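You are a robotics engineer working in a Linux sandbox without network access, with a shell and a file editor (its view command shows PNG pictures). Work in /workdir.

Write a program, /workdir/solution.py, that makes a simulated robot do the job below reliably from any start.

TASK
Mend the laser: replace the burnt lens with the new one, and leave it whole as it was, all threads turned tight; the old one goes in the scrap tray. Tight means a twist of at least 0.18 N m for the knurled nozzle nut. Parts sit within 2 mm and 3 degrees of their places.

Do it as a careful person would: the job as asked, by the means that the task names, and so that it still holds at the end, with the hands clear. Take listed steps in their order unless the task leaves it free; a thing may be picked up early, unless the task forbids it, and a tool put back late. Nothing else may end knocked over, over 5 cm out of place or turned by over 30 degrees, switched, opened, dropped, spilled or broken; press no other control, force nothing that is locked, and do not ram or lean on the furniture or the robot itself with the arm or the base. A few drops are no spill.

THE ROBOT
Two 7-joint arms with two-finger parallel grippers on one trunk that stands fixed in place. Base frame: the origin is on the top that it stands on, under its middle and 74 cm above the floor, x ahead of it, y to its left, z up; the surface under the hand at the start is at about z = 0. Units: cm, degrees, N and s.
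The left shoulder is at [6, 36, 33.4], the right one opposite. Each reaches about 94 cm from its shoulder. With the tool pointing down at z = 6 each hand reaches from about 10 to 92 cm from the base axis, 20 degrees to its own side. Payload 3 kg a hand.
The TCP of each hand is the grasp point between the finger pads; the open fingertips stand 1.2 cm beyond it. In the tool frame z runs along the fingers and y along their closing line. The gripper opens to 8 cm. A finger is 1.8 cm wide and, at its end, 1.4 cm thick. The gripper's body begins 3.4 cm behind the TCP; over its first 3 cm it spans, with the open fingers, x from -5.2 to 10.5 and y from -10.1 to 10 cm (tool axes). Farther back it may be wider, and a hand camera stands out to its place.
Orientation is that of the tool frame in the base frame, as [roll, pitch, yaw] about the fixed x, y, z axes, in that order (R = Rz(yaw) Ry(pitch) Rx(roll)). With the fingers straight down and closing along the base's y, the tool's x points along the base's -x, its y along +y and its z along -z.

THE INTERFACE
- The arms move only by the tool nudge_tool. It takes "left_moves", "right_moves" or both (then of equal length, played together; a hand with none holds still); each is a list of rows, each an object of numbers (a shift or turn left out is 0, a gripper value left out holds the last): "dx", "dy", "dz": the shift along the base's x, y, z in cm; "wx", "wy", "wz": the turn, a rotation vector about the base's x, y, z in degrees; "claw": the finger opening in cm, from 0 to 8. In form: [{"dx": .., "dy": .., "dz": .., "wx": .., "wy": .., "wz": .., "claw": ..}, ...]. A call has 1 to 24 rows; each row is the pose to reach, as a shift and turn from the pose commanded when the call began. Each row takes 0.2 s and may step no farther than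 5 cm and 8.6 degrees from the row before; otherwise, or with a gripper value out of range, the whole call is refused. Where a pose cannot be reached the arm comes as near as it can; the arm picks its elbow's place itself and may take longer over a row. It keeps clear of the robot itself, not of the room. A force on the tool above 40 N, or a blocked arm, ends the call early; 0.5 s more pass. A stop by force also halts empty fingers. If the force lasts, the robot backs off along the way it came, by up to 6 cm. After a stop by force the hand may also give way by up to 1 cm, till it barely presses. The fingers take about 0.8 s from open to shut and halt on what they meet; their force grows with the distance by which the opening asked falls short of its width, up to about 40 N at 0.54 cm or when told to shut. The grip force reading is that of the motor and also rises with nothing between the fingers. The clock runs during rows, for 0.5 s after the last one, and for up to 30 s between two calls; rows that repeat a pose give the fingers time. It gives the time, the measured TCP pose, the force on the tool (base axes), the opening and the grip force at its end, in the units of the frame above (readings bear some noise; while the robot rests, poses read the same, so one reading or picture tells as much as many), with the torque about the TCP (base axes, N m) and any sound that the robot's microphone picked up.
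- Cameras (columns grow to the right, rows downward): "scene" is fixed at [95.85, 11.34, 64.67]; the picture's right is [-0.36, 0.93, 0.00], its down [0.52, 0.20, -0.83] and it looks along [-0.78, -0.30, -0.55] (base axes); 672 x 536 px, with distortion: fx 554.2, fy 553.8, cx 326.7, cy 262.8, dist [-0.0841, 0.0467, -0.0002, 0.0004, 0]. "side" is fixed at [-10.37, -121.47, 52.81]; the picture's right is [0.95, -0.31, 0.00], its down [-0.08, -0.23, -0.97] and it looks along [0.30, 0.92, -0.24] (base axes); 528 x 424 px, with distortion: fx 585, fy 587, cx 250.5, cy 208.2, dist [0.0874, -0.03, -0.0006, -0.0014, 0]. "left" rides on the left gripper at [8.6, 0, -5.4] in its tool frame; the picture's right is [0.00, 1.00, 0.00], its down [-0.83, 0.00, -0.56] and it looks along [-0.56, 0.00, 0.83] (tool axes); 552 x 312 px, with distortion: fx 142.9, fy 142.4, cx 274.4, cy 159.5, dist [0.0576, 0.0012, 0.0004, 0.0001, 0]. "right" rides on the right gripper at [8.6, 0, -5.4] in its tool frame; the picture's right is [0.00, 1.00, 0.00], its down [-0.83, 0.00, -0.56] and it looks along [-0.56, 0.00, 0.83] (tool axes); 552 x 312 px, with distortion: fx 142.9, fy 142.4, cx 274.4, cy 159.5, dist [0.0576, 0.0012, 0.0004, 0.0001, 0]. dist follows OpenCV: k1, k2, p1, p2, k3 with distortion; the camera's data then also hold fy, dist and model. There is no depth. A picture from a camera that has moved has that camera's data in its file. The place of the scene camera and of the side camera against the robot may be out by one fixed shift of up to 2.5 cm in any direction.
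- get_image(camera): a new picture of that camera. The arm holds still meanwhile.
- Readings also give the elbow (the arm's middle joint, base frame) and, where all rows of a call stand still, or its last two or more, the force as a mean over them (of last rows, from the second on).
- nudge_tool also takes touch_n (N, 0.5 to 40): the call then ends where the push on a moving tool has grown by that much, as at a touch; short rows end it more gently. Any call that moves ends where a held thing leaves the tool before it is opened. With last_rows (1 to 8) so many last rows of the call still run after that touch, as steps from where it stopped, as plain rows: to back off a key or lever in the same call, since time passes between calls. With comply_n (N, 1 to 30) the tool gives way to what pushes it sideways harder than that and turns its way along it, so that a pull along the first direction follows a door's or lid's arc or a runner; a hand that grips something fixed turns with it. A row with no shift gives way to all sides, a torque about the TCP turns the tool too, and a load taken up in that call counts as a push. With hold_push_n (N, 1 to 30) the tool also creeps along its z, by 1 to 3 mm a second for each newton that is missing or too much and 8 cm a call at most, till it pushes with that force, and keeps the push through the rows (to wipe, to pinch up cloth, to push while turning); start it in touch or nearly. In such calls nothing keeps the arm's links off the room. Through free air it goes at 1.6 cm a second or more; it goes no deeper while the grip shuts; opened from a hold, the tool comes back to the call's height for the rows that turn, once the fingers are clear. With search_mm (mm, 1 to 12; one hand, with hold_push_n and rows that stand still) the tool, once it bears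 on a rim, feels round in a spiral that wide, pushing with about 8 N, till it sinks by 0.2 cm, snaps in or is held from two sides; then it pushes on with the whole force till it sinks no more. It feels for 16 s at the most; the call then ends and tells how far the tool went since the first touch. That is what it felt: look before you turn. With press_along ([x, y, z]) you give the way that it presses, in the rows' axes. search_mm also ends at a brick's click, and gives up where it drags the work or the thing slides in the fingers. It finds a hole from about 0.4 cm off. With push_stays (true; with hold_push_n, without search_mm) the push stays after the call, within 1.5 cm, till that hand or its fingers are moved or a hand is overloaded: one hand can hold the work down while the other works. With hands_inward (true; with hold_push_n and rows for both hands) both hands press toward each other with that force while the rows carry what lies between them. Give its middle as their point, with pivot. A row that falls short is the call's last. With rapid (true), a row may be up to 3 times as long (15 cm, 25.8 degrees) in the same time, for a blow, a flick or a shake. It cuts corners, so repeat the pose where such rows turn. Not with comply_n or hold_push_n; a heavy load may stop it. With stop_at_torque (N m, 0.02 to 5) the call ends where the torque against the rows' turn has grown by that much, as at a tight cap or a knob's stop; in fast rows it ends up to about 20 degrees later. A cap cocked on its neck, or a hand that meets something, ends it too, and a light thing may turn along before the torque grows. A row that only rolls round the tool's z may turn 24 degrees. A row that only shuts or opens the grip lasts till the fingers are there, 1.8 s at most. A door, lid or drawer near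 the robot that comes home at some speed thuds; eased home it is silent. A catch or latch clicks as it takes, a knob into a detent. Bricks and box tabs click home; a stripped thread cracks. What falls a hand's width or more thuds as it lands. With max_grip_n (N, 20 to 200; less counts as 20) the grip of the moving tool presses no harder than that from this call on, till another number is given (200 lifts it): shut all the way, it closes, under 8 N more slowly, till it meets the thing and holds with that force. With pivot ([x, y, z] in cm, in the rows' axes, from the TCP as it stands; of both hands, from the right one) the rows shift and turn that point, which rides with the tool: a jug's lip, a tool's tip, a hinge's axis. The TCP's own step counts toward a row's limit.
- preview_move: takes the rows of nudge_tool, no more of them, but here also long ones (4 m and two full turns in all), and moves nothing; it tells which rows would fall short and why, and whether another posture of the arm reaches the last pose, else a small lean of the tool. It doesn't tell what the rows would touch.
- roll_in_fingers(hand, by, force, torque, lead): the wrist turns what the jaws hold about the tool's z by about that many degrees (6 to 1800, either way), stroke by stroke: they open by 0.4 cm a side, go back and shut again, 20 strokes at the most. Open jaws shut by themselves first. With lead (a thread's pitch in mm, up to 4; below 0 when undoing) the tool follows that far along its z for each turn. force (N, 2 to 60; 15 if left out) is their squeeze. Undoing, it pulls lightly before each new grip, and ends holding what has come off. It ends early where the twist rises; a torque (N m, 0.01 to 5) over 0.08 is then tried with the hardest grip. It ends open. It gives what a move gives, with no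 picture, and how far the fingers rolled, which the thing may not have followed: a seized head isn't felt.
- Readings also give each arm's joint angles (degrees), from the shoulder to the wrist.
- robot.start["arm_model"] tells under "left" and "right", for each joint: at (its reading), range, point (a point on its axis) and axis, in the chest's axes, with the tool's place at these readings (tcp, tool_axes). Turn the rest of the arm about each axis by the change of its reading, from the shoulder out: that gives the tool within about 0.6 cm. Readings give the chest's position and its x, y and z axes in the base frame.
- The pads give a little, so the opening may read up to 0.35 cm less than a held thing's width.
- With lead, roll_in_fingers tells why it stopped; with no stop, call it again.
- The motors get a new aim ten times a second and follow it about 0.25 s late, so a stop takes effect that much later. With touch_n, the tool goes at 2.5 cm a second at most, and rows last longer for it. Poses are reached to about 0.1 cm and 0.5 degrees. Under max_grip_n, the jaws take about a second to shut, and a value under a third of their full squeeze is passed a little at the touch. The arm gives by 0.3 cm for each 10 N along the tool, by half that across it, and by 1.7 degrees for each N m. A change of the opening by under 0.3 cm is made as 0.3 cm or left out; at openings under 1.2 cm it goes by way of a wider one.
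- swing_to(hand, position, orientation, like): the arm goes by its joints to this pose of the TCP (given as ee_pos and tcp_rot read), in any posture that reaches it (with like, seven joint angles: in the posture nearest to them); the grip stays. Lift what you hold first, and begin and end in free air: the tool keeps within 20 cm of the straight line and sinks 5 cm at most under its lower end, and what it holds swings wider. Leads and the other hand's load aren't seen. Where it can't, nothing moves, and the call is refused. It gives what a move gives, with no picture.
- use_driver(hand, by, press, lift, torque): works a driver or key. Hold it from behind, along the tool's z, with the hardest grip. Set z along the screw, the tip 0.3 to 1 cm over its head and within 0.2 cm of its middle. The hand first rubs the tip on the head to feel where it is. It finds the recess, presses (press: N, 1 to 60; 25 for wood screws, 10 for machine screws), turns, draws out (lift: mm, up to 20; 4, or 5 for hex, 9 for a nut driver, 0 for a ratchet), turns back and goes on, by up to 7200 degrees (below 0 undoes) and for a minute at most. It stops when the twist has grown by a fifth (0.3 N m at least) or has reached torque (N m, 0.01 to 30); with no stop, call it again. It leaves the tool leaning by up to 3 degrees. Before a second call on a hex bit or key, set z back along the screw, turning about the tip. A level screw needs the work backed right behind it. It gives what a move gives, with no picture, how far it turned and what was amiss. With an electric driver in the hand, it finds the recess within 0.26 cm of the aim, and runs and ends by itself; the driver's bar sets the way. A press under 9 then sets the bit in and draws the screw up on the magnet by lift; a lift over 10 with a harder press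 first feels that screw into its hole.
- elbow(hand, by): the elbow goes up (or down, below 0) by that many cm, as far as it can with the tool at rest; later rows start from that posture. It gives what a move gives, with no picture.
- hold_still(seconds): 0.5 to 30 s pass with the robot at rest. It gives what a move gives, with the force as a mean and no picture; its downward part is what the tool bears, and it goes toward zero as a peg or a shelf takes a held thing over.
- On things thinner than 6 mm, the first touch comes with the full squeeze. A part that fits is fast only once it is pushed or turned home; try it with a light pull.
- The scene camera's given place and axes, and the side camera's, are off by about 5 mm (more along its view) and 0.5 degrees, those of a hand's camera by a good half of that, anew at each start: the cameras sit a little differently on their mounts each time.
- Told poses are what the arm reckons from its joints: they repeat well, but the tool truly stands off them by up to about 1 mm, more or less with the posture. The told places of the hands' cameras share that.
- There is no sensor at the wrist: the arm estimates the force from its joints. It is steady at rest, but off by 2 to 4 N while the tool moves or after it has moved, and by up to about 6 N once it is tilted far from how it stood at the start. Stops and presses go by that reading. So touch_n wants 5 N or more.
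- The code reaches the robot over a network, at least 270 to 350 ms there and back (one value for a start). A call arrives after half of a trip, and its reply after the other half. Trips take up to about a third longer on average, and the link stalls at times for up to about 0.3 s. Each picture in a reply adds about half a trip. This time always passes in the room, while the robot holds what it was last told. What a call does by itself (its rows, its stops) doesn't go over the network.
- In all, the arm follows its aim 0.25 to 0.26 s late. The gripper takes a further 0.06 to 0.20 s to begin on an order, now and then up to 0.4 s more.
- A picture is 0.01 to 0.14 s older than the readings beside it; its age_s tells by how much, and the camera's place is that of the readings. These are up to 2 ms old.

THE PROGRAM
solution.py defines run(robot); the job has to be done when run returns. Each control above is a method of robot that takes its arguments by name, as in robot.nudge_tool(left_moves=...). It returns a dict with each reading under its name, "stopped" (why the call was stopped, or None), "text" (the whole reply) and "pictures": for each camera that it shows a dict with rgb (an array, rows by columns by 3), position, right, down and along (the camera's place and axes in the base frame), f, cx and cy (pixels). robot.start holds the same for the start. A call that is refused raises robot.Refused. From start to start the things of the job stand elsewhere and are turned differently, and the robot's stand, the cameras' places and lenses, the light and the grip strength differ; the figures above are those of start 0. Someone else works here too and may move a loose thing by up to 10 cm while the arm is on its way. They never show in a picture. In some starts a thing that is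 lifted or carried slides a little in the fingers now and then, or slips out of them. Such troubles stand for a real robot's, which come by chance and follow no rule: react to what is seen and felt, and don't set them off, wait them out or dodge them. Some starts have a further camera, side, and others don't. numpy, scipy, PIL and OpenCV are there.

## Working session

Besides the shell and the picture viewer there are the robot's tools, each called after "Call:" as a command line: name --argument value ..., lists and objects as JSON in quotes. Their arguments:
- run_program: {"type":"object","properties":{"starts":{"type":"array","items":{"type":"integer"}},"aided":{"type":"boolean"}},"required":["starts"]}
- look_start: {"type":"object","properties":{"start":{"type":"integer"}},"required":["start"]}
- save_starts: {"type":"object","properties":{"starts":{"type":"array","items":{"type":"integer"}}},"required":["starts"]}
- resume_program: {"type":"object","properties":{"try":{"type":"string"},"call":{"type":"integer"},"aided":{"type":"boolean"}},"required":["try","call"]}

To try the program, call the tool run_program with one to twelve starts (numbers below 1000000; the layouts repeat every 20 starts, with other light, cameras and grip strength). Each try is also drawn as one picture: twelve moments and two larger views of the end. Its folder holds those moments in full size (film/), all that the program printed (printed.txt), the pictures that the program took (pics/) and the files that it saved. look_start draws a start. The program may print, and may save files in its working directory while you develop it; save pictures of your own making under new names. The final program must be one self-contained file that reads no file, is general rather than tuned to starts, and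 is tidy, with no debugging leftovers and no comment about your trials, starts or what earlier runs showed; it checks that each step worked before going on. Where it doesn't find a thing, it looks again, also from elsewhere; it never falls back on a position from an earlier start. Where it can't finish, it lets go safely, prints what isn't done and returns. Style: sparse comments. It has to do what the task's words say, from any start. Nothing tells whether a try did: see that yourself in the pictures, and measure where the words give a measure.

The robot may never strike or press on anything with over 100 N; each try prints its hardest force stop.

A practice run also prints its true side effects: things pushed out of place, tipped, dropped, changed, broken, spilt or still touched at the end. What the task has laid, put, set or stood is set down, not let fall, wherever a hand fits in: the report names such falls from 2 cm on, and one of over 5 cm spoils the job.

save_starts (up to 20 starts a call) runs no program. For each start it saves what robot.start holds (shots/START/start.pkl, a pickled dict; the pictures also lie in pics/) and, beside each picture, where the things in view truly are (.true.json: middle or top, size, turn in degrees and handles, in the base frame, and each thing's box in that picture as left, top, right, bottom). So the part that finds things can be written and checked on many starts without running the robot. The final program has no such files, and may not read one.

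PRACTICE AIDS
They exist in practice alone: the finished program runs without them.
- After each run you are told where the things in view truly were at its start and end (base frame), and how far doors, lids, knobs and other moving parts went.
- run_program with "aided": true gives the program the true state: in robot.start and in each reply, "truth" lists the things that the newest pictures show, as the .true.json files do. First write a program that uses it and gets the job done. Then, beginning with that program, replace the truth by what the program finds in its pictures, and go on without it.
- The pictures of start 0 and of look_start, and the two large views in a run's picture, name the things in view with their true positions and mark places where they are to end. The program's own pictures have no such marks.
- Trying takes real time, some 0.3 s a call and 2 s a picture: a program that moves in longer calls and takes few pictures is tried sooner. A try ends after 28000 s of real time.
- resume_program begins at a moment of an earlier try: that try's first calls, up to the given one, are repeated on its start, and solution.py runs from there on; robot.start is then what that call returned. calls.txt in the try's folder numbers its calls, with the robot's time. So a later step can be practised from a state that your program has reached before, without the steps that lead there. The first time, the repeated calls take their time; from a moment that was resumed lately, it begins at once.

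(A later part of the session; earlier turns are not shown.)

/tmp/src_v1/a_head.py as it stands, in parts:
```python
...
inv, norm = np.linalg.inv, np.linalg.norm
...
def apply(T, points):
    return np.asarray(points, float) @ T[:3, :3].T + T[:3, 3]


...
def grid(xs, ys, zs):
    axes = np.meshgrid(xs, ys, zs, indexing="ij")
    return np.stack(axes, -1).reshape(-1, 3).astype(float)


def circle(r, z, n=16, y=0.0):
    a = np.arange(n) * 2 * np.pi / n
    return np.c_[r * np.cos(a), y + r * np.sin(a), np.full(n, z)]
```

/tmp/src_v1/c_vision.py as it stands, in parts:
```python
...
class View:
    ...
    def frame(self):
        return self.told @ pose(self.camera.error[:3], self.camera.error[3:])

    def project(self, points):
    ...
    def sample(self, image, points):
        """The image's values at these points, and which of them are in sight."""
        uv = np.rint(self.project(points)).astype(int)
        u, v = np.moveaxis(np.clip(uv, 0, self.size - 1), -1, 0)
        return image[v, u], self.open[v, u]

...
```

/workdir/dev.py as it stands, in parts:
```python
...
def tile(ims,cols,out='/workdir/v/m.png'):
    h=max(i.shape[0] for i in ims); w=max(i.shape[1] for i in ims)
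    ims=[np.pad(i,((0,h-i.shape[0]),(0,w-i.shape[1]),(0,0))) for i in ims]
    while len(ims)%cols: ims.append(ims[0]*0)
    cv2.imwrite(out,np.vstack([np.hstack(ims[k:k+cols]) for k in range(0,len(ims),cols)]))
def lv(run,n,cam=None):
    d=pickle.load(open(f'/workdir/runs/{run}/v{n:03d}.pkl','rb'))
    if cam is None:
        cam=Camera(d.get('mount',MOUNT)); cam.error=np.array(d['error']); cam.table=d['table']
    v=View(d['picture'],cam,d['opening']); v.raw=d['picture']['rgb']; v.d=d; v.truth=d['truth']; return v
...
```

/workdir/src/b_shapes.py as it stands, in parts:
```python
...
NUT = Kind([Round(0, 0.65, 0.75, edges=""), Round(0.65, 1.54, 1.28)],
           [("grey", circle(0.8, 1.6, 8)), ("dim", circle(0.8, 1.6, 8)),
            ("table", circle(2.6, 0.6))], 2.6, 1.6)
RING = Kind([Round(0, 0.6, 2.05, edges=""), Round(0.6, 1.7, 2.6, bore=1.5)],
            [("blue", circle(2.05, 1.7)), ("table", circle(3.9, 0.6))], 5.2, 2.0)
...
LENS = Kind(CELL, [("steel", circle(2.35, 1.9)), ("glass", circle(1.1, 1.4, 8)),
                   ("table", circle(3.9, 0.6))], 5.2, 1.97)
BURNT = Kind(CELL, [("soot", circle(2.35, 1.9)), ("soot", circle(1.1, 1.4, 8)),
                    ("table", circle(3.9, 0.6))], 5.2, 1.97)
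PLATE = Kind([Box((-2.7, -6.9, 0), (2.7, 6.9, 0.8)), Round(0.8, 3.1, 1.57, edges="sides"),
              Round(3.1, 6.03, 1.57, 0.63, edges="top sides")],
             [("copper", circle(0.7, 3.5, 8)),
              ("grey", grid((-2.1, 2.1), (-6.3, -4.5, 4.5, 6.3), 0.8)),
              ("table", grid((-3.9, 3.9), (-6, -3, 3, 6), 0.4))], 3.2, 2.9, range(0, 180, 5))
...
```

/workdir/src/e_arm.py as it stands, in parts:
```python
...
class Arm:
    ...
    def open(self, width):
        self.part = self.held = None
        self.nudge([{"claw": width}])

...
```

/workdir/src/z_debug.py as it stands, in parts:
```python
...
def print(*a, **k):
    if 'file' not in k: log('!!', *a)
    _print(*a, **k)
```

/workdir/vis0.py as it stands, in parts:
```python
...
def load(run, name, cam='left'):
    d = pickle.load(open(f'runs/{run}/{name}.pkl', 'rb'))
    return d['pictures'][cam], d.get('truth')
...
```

```bash
cd /workdir; for s in 1 8 10; do echo == $s; grep -B7 -A2 "!!.*slipped" runs/016_start$s/log.txt | cut -c1-260; done; echo; grep -B16 "!! new lens the f" runs/016_start2/log.txt | cut -c1-220
```

```text
== 1
[87|36]    l regrip<unscrew<take_out [ 25.89 -11.52  11.78] yaw 103.3 tilt 0.2 F [-0.6, -0.4, -0.5] Tz -0.05 w 2.48 g 33.8 q1,3,7 14 50 -166 el [22 25 60]  
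[90|37]    l stroke<unscrew<take_out [ 25.86 -11.5   11.88] yaw 28.2 tilt 0.1 F [1.0, -0.5, -0.3] Tz -0.09 w 2.48 g 33.9 q1,3,7 61 6 97 el [13 21 62]  
[94|38]    l regrip<unscrew<take_out [ 25.9  -11.54  11.82] yaw 103.1 tilt 0.1 F [0.3, 2.2, 1.3] Tz 0.0 w 2.52 g 33.8 q1,3,7 15 50 -166 el [22 25 60]  
[98|39]    l stroke<unscrew<take_out [ 25.88 -11.48  11.89] yaw 28.6 tilt 0.1 F [0.0, -2.2, 0.5] Tz -0.04 w 2.52 g 34.0 q1,3,7 62 5 98 el [13 21 62]  
[100|40]    l pulls_free<unscrew<take_out [ 25.89 -11.49  12.94] yaw 28.4 tilt 0.1 F [-0.2, -0.6, -1.8] Tz 0.0 w 2.52 g 33.7 q1,3,7 62 6 97 el [13 22 62]  
[102|41]    l move<take_out<run [ 25.88 -11.48  14.64] yaw 28.4 tilt 0.1 F [1.0, -0.3, -3.0] Tz -0.27 w 2.52 g 34.2 q1,3,7 61 6 97 el [12 23 63]  
[104|42]    l move<drop<run [ 28.83 -15.51  14.62] yaw 28.4 tilt 0.2 F [-1.0, 0.5, 0.4] Tz 0.0 w 0.0 g 26.2 q1,3,7 61 5 96 el [14 20 61] stopped in row 4 (left hand): the held thing left the tool 
[104|42] !! nozzle nut the nozzle nut slipped
[106|43]    l open<run<<module> [ 28.83 -15.5   14.61] yaw 28.4 tilt 0.1 F [-1.0, 0.5, 0.3] Tz 0.0 w 0.6 g 0.1 q1,3,7 61 5 96 el [14 20 61]  
[108|44]    l run<<module><_run_code [ 28.82 -15.49  24.63] yaw 28.4 tilt 0.1 F [-0.2, -1.7, -1.4] Tz -0.14 w 0.6 g 0.1 q1,3,7 60 6 95 el [12 25 64]  
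== 8
[218|84]    r stroke<unscrew<take_out [31.05  9.53 11.86] yaw -124.4 tilt 0.3 F [0.6, -0.2, -0.9] Tz -0.08 w 2.52 g 38.0 q1,3,7 -85 148 -188 el [  9 -19  61]  
[223|85]    r regrip<unscrew<take_out [31.    9.54 12.02] yaw -49.5 tilt 0.4 F [-0.1, -0.9, 2.9] Tz -0.01 w 2.45 g 37.8 q1,3,7 -46 108 70 el [ -6 -12  52]  
[226|86]    r stroke<unscrew<take_out [31.07  9.56 12.09] yaw -124.5 tilt 0.5 F [-0.9, -2.3, 1.7] Tz -0.1 w 2.45 g 38.2 q1,3,7 -83 146 -188 el [  8 -19  61]  
[231|87]    r regrip<unscrew<take_out [31.06  9.52 11.78] yaw -50.3 tilt 0.4 F [-1.1, -0.7, 0.6] Tz -0.07 w 2.52 g 38.2 q1,3,7 -46 108 70 el [ -6 -12  52]  
[234|88]    r stroke<unscrew<take_out [31.03  9.55 11.83] yaw -125.0 tilt 0.6 F [0.9, -1.7, -0.4] Tz -0.06 w 2.52 g 37.7 q1,3,7 -84 147 -187 el [  9 -19  61]  
[236|89]    r pulls_free<unscrew<take_out [31.07  9.53 12.81] yaw -125.2 tilt 0.6 F [0.7, -1.0, -2.1] Tz -0.28 w 2.52 g 37.9 q1,3,7 -83 146 -186 el [  9 -19  61]  
[238|90]    r move<take_out<run [31.1   9.53 13.93] yaw -125.2 tilt 0.6 F [0.1, 0.1, -1.4] Tz -0.21 w 0.0 g 30.0 q1,3,7 -82 144 -185 el [  9 -20  62] stopped in row 4 (right hand): the held thing left the tool 
[238|90] !! nozzle nut the nozzle nut slipped
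[239|91]    r open<run<<module> [31.09  9.52 13.9 ] yaw -125.2 tilt 0.6 F [0.0, 0.2, -1.4] Tz -0.19 w 0.6 g 0.1 q1,3,7 -82 144 -185 el [  9 -20  62]  
[241|92]    r run<<module><_run_code [31.09  9.55 23.94] yaw -125.2 tilt 0.6 F [1.1, -0.2, -1.1] Tz -0.12 w 0.6 g 0.0 q1,3,7 -76 137 -175 el [ 10 -27  65]  
== 10
[239|104]    l open<approach_fitted<take_out [32.82  4.44 17.59] yaw 146.1 tilt 0.2 F [1.6, -0.7, 0.5] Tz 0.09 w 4.36 g 0.0 q1,3,7 44 6 -165 el [ 9 32 66]  
[241|105]    l move<travel<approach_fitted [31.06 -0.89 18.2 ] yaw -179.7 tilt 0.0 F [1.8, -0.9, -0.1] Tz -0.03 w 4.36 g 0.1 q1,3,7 44 12 -124 el [10 30 65]  
[244|106]    l move<approach_fitted<take_out [31.19 -0.97 12.38] yaw -179.7 tilt 0.0 F [0.6, -1.0, 1.1] Tz 0.22 w 4.36 g 0.1 q1,3,7 44 12 -122 el [13 27 64]  
[246|107]    l move<approach_fitted<take_out [31.16 -0.91 11.93] yaw -179.7 tilt 0.0 F [0.7, -0.2, 0.5] Tz 0.19 w 4.36 g 0.0 q1,3,7 44 12 -121 el [14 26 64]  
[248|108]    l settle<approach_fitted<take_out [31.16 -0.92 11.94] yaw -179.7 tilt 0.0 F [0.7, -0.2, 0.5] Tz 0.2 w 4.36 g 0.0 q1,3,7 44 12 -121 el [13 27 64]  
[249|109]    l close<grip<take_out [31.12 -0.93 11.94] yaw -179.8 tilt 0.1 F [-0.8, -0.6, 1.2] Tz 0.02 w 3.16 g 36.8 q1,3,7 44 12 -122 el [13 27 64]  
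[252|110]    l move<take_out<run [31.06 -0.87 15.52] yaw -179.7 tilt 0.0 F [1.5, -0.8, 0.2] Tz 0.17 w 1.68 g 36.9 q1,3,7 43 13 -123 el [11 29 65] stopped in row 10 (left hand): the held thing left the tool 
[252|110] !! gas nozzle the gas nozzle slipped
[253|111]    l open<run<<module> [31.06 -0.87 15.56] yaw -179.7 tilt 0.0 F [1.8, -0.9, -0.6] Tz 0.16 w 2.4 g 0.1 q1,3,7 43 13 -123 el [11 29 65]  
[256|112]    l run<<module><_run_code [31.04 -0.85 25.52] yaw -179.7 tilt 0.0 F [0.9, -1.0, -1.1] Tz -0.05 w 2.4 g 0.0 q1,3,7 44 12 -126 el [ 6 34 66]  

[391|194]    l roll<close_views<drop [ 6.63 -5.68 24.55] yaw -16.1 tilt 0.3 F [0.4, -1.2, -0.6] Tz 0.14 w 5.92 g 0.1 q1,3,7 92 -3 74 el [ 6 36 66]  ["left hand out of reach, approached as far as the arm can: row 1 (row 1
[391|195] look 37 look<close_views<drop lag [-0.01  0.   -0.02]
[392|196]    l open<pick_up<run [ 6.63 -5.68 24.54] yaw -16.1 tilt 0.3 F [0.4, -1.2, -0.7] Tz 0.13 w 6.7 g 0.0 q1,3,7 92 -3 74 el [ 6 36 66]  
[392|197]    preview l [ 29.73 -28.36   1.97] yaw -120 tilt 0 False
[392|198]    preview l [ 29.73 -28.36   1.97] yaw -90 tilt 0 False
[392|199]    preview l [ 29.73 -28.36   1.97] yaw -150 tilt 0 True
[399|200]    l move<travel<pick_up [ 29.73 -28.34   7.92] yaw -150.2 tilt 0.3 F [-0.9, 1.9, -1.8] Tz -0.03 w 6.7 g 0.2 q1,3,7 67 3 -79 el [16 10 51]  
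[399|201] look 38 look<pick_up<run lag [-0.04 -0.04  0.01]
[399|201]    search [ 29.73 -28.36   0.  ] yaw -0 score 0.96
[399|201]    fit sight<pick_up<run at [ 29.7  -28.36  -0.  ] d [-0.03  0.   -0.  ] [ 0.   -0.    0.02] support 0.91
[399|201] -> sight new lens True [([29.9, -28.3, 1.0], -42.0, 0)]
[401|202]    l move<pick_up<run [ 29.69 -28.34   3.75] yaw -150.2 tilt 0.3 F [0.7, 0.4, -0.8] Tz -0.01 w 6.7 g 0.1 q1,3,7 67 3 -78 el [17  9 49]  
[403|203]    l move<pick_up<run [ 29.69 -28.4    1.97] yaw -149.7 tilt 0.4 F [2.2, 1.7, -1.2] Tz 0.07 w 6.7 g 0.1 q1,3,7 67 3 -78 el [17  9 48]  
[404|204]    l settle<pick_up<run [ 29.8  -28.34   1.95] yaw -150.2 tilt 0.3 F [2.0, 1.1, -1.1] Tz 0.04 w 6.7 g 0.1 q1,3,7 67 3 -78 el [17  9 48]  
[406|205]    l settle<pick_up<run [ 29.65 -28.36   1.97] yaw -150.2 tilt 0.4 F [2.1, 1.6, -1.0] Tz -0.02 w 6.7 g 0.0 q1,3,7 67 4 -78 el [17  9 48]  
[407|206]    l close<grip<pick_up [ 29.65 -28.37   1.97] yaw -150.2 tilt 0.4 F [2.2, 1.6, -1.0] Tz -0.02 w 0.0 g 31.6 q1,3,7 67 4 -78 el [17  9 48]  
[407|206] !! new lens the fingers missed the new lens
```

View /workdir/runs/016_start9/film.png

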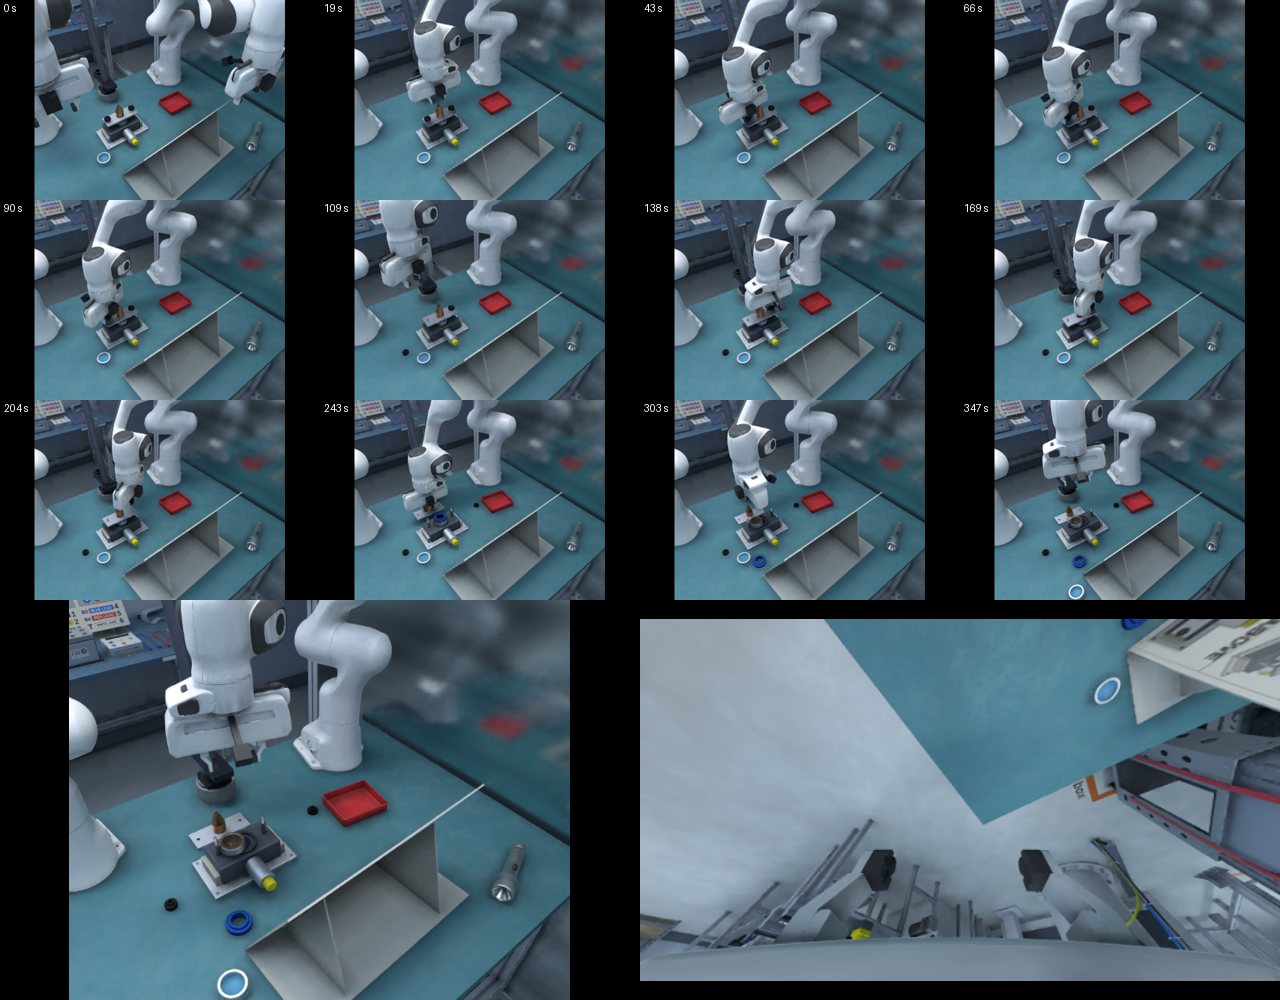

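```bash
cd /workdir; cat >> dev.py <<'E'
import os
KINDS=[NUT,NUT,PLATE,RING,BURNT,LENS]; NAMES=['knurled nozzle nut']*2+['gas nozzle','pressure ring','burnt lens','lens']
def cases(pattern='016_start*'):
    out=[]
    for run in sorted(glob.glob('/workdir/runs/'+pattern)):
        run=os.path.basename(run); C={}
        for f in sorted(glob.glob(f'/workdir/runs/{run}/v*.pkl')):
            d=pickle.load(open(f,'rb'))
            if d.get('tag'):
                c=C.setdefault(d['tag'][0],dict(run=run,idx=d['tag'][0],drop=[],over=[],close=[]))
                c[d['tag'][1]].append(int(f[-7:-4])); c['head']=d['head']
                if d['tag'][1]=='close':
                    c['parts']=d['parts']; p=d['parts'][c['idx']][0][:3,3]+(0,0,KINDS[c['idx']].height/2)
                    ts=[t for t in d['truth'] if t['name']==NAMES[c['idx']]]
                    if ts and 'centre' not in c:
                        t=min(ts,key=lambda t:norm(t['centre']-p)); c['centre']=np.array(t['centre']); c['tilt']=t['tilt']
        out+=[c for c in C.values() if 'centre' in c]
    return out
def crop(v,p,r=3.8,size=150):
    uv=v.project(p); h=int(np.clip(r*v.focal[0]/apply(inv(v.frame()),p)[2],8,80)); u=np.rint(uv).astype(int)
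    im=np.pad(v.raw[...,::-1],((200,200),(200,200),(0,0)))[u[1]+200-h:u[1]+200+h,u[0]+200-h:u[0]+200+h]
    return cv2.resize(np.ascontiguousarray(im),(size,size),interpolation=cv2.INTER_CUBIC) if im.size else np.zeros((size,size,3),np.uint8)
E
cat > /tmp/a3.py <<'E'
exec(open('/workdir/dev.py').read())
C=cases(); pickle.dump(C,open('/tmp/C.pkl','wb')); print(len(C))
for name,sel in (('m',(4,5)),('m2',(0,1,2,3))):
    ims=[]
    for k,c in enumerate(C):
        if c['idx'] not in sel: continue
        row=np.hstack([crop(lv(c['run'],n),c['centre'],{0:3,1:3,2:8}.get(c['idx'],4.5),125) for n in c['close']])
        cv2.putText(row,f"{k}:{NAMES[c['idx']][:5]} t{c['tilt']} z{c['centre'][2]}",(2,12),0,0.45,(0,255,255),1); ims.append(row)
    tile(ims,4 if name=='m2' else 3,f'/workdir/v/{name}.png')
E
python3 /tmp/a3.py
```

```text
41
```

View /workdir/v/m.png

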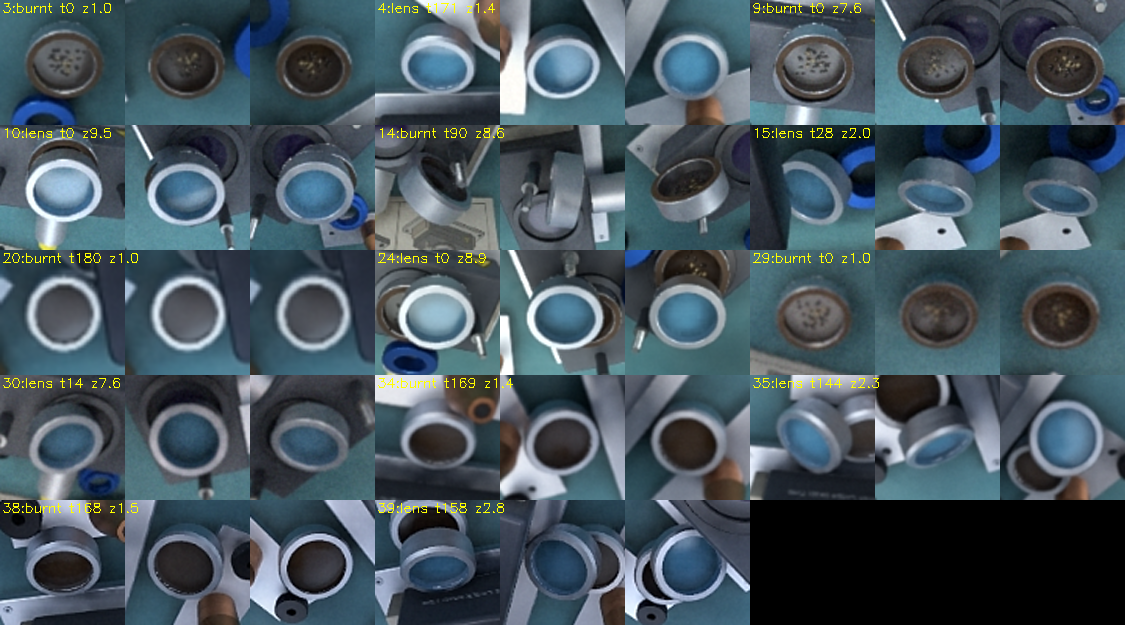

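View /workdir/v/m2.png

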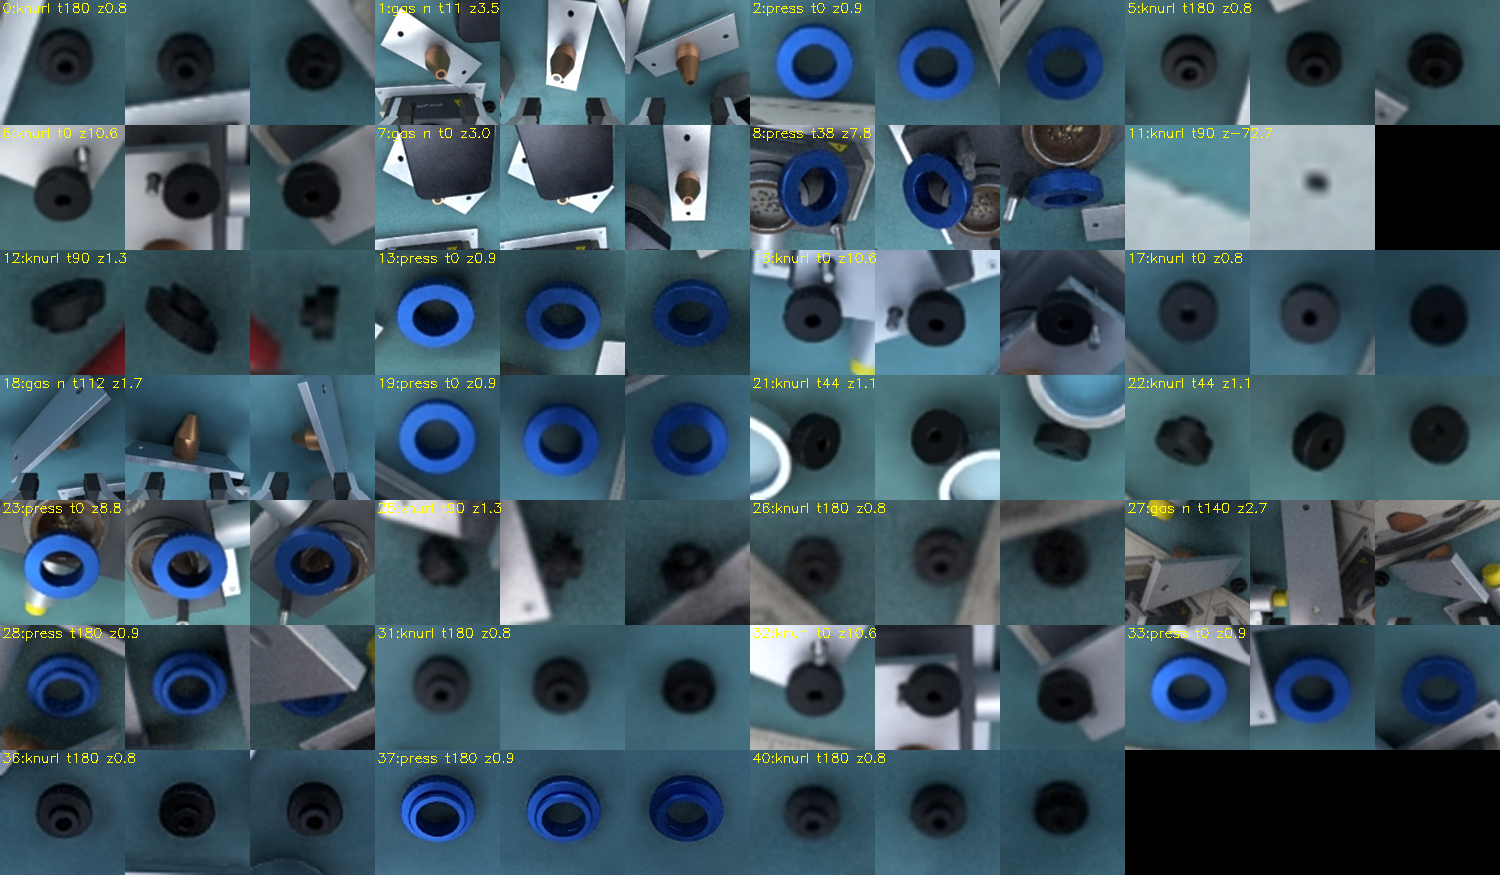

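```bash
cd /workdir; cat > /tmp/a4.py <<'E'
exec(open('/workdir/dev.py').read())
C=pickle.load(open('/tmp/C.pkl','rb'))
def feat(v):
    log=np.log(v.rgb+6); f=np.dstack([log[...,0]-log[...,1],log[...,2]-log[...,1],log[...,1]])
    alike = v.open & (norm((f - v.camera.table)[..., :2], axis=-1) < 0.13)
    t=np.median(f[alike],axis=0) if alike.mean()>0.05 else v.camera.table
    return f-t
np.set_printoptions(precision=2)
for sel in ((0,1),(3,),(4,),(5,)):
  for k,c in enumerate(C):
    if c['idx'] not in sel or c['centre'][2]<0: continue
    out=[]
    for n in c['over']+c['close'][::2]:
        v=lv(c['run'],n); val,seen=v.sample(feat(v),c['centre']+circle({0:0.6,1:0.6,3:2.0}.get(c['idx'],0.9),0.3,8))
        out.append(' '.join('%5.2f'%x for x in np.median(val,0)) if seen.all() else '       --        ')
    if sel!=(3,): print(k,c['idx'],'%3d'%c['tilt'],' |'.join(out))
# head body colour
for run in sorted({c['run'] for c in C})[:6]:
    v=lv(run,2); h=C[[c['run'] for c in C].index(run)]['head']
    print(run,np.median(v.sample(feat(v),apply(h,grid((-3.5,3.5),(-5,-3,3,5),6)))[0],0), np.median(v.sample(feat(v),apply(h,circle(0.8,11.3,8,5.5)))[0],0))
E
python3 /tmp/a4.py
```

```text
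0 1 180  0.33 -0.02 -0.93 | 0.31  0.01 -1.23 | 0.39  0.01 -0.83 | 0.33  0.05 -1.67
5 0 180  0.33  0.01 -0.97 | 0.23  0.03 -1.20 | 0.35  0.02 -1.40 | 0.33  0.05 -1.82
6 1   0  0.37 -0.00 -0.80 | 0.38  0.02 -1.28 | 0.36  0.02 -0.95 | 0.33  0.05 -1.59
12 1  90  0.26  0.02 -1.05 | 0.20  0.02 -0.93 | 0.31  0.05 -1.09 | 0.21  0.03 -1.07
16 0   0  0.36  0.05 -0.92 | 0.33  0.08 -1.54 | 0.35  0.04 -1.03 | 0.26  0.13 -2.01
17 1   0  0.30  0.04 -0.95 | 0.36  0.01 -0.89 | 0.35  0.02 -0.86 | 0.26  0.10 -1.83
21 0  44  0.32  0.01 -1.53 | 0.26  0.04 -1.64 | 0.30  0.03 -1.72 | 0.26  0.05 -1.26
22 1  44  0.19  0.00 -1.07 | 0.28 -0.01 -1.53 | 0.28  0.02 -1.14 | 0.29  0.01 -1.55
25 0  90  0.19  0.01 -0.91 | 0.31  0.02 -1.07 | 0.30  0.03 -1.20 | 0.32  0.05 -1.59
26 1 180  0.33 -0.01 -1.04 | 0.38 -0.01 -1.03 | 0.36  0.02 -1.18 | 0.32  0.03 -1.55
31 0 180  0.18  0.04 -0.94 | 0.35  0.03 -1.04 | 0.36  0.02 -1.01 | 0.31  0.08 -2.02
32 1   0  0.38  0.01 -0.83 | 0.38  0.03 -1.30 | 0.38  0.03 -0.95 | 0.32  0.08 -1.66
36 0 180  0.38  0.01 -0.79 | 0.33  0.03 -1.07 | 0.33  0.07 -2.05 | 0.35  0.06 -1.79
40 0 180  0.20  0.05 -1.08 | 0.38 -0.01 -0.78 | 0.33  0.06 -1.35 | 0.30  0.11 -2.06
3 4   0  0.43 -0.08 -0.18 | 0.47 -0.11 -0.40 | 0.44 -0.08 -0.19 | 0.52 -0.23 -1.11
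9 4   0  0.42 -0.07 -0.24 | 0.58 -0.23 -1.04 | 0.42 -0.08 -0.17 | 0.52 -0.16 -0.94
14 4  90  0.37 -0.01  0.46 | 0.39 -0.03 -0.47 | 0.37  0.01 -0.44 | 0.44 -0.06 -1.08
20 4 180  0.53 -0.10 -0.71 | 0.54 -0.13 -0.80 | 0.46 -0.07 -0.30 | 0.46 -0.07 -0.32
29 4   0  0.48 -0.10 -0.48 | 0.51 -0.16 -0.43 | 0.43 -0.09 -0.23 | 0.54 -0.25 -1.16
34 4 169  0.42 -0.06  0.07 | 0.60 -0.22 -0.72 | 0.55 -0.18 -0.78 | 0.60 -0.25 -1.11
38 4 168  0.45 -0.07 -0.04 | 0.67 -0.29 -0.89 | 0.66 -0.29 -1.20 | 0.48 -0.08 -0.84
4 5 171  0.17  0.05  0.43 |-0.06  0.11  0.24 |-0.10  0.13  0.20 |-0.14  0.13  0.07
10 5   0  0.23  0.04  0.35 |-0.11  0.15 -0.06 | 0.26  0.03  0.37 |-0.11  0.15 -0.02
15 5  28 -0.08  0.12  0.03 | 0.07  0.08  0.13 |-0.04  0.15  0.13 |-0.01  0.16  0.06
24 5   0 -0.06  0.11  0.14 |-0.08  0.12 -0.01 | 0.22  0.05  0.37 |-0.10  0.16 -0.04
30 5  14 -0.06  0.13 -0.21 |-0.08  0.15 -0.24 |-0.03  0.14 -0.18 |-0.06  0.15 -0.23
35 5 144 -0.06  0.11  0.13 |-0.06  0.11  0.14 |-0.07  0.14 -0.08 |-0.05  0.14 -0.04
39 5 158 -0.07  0.13 -0.10 | 0.22  0.03  0.29 |-0.06  0.14 -0.26 |-0.08  0.15 -0.40
016_start1 [ 0.38 -0.03 -0.09] [ 0.35 -0.01 -0.8 ]
016_start10 [ 0.38 -0.03  0.05] [ 0.39 -0.03 -0.49]
016_start14 [ 0.39 -0.03 -0.21] [ 0.38 -0.02 -0.77]
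016_start17 [ 0.4  -0.03 -0.1 ] [ 0.36 -0.01 -0.9 ]
016_start2 [ 0.4  -0.02  0.07] [ 0.37  0.   -0.51]
016_start5 [ 0.39 -0.03 -0.02] [ 0.39 -0.01 -0.58]
```

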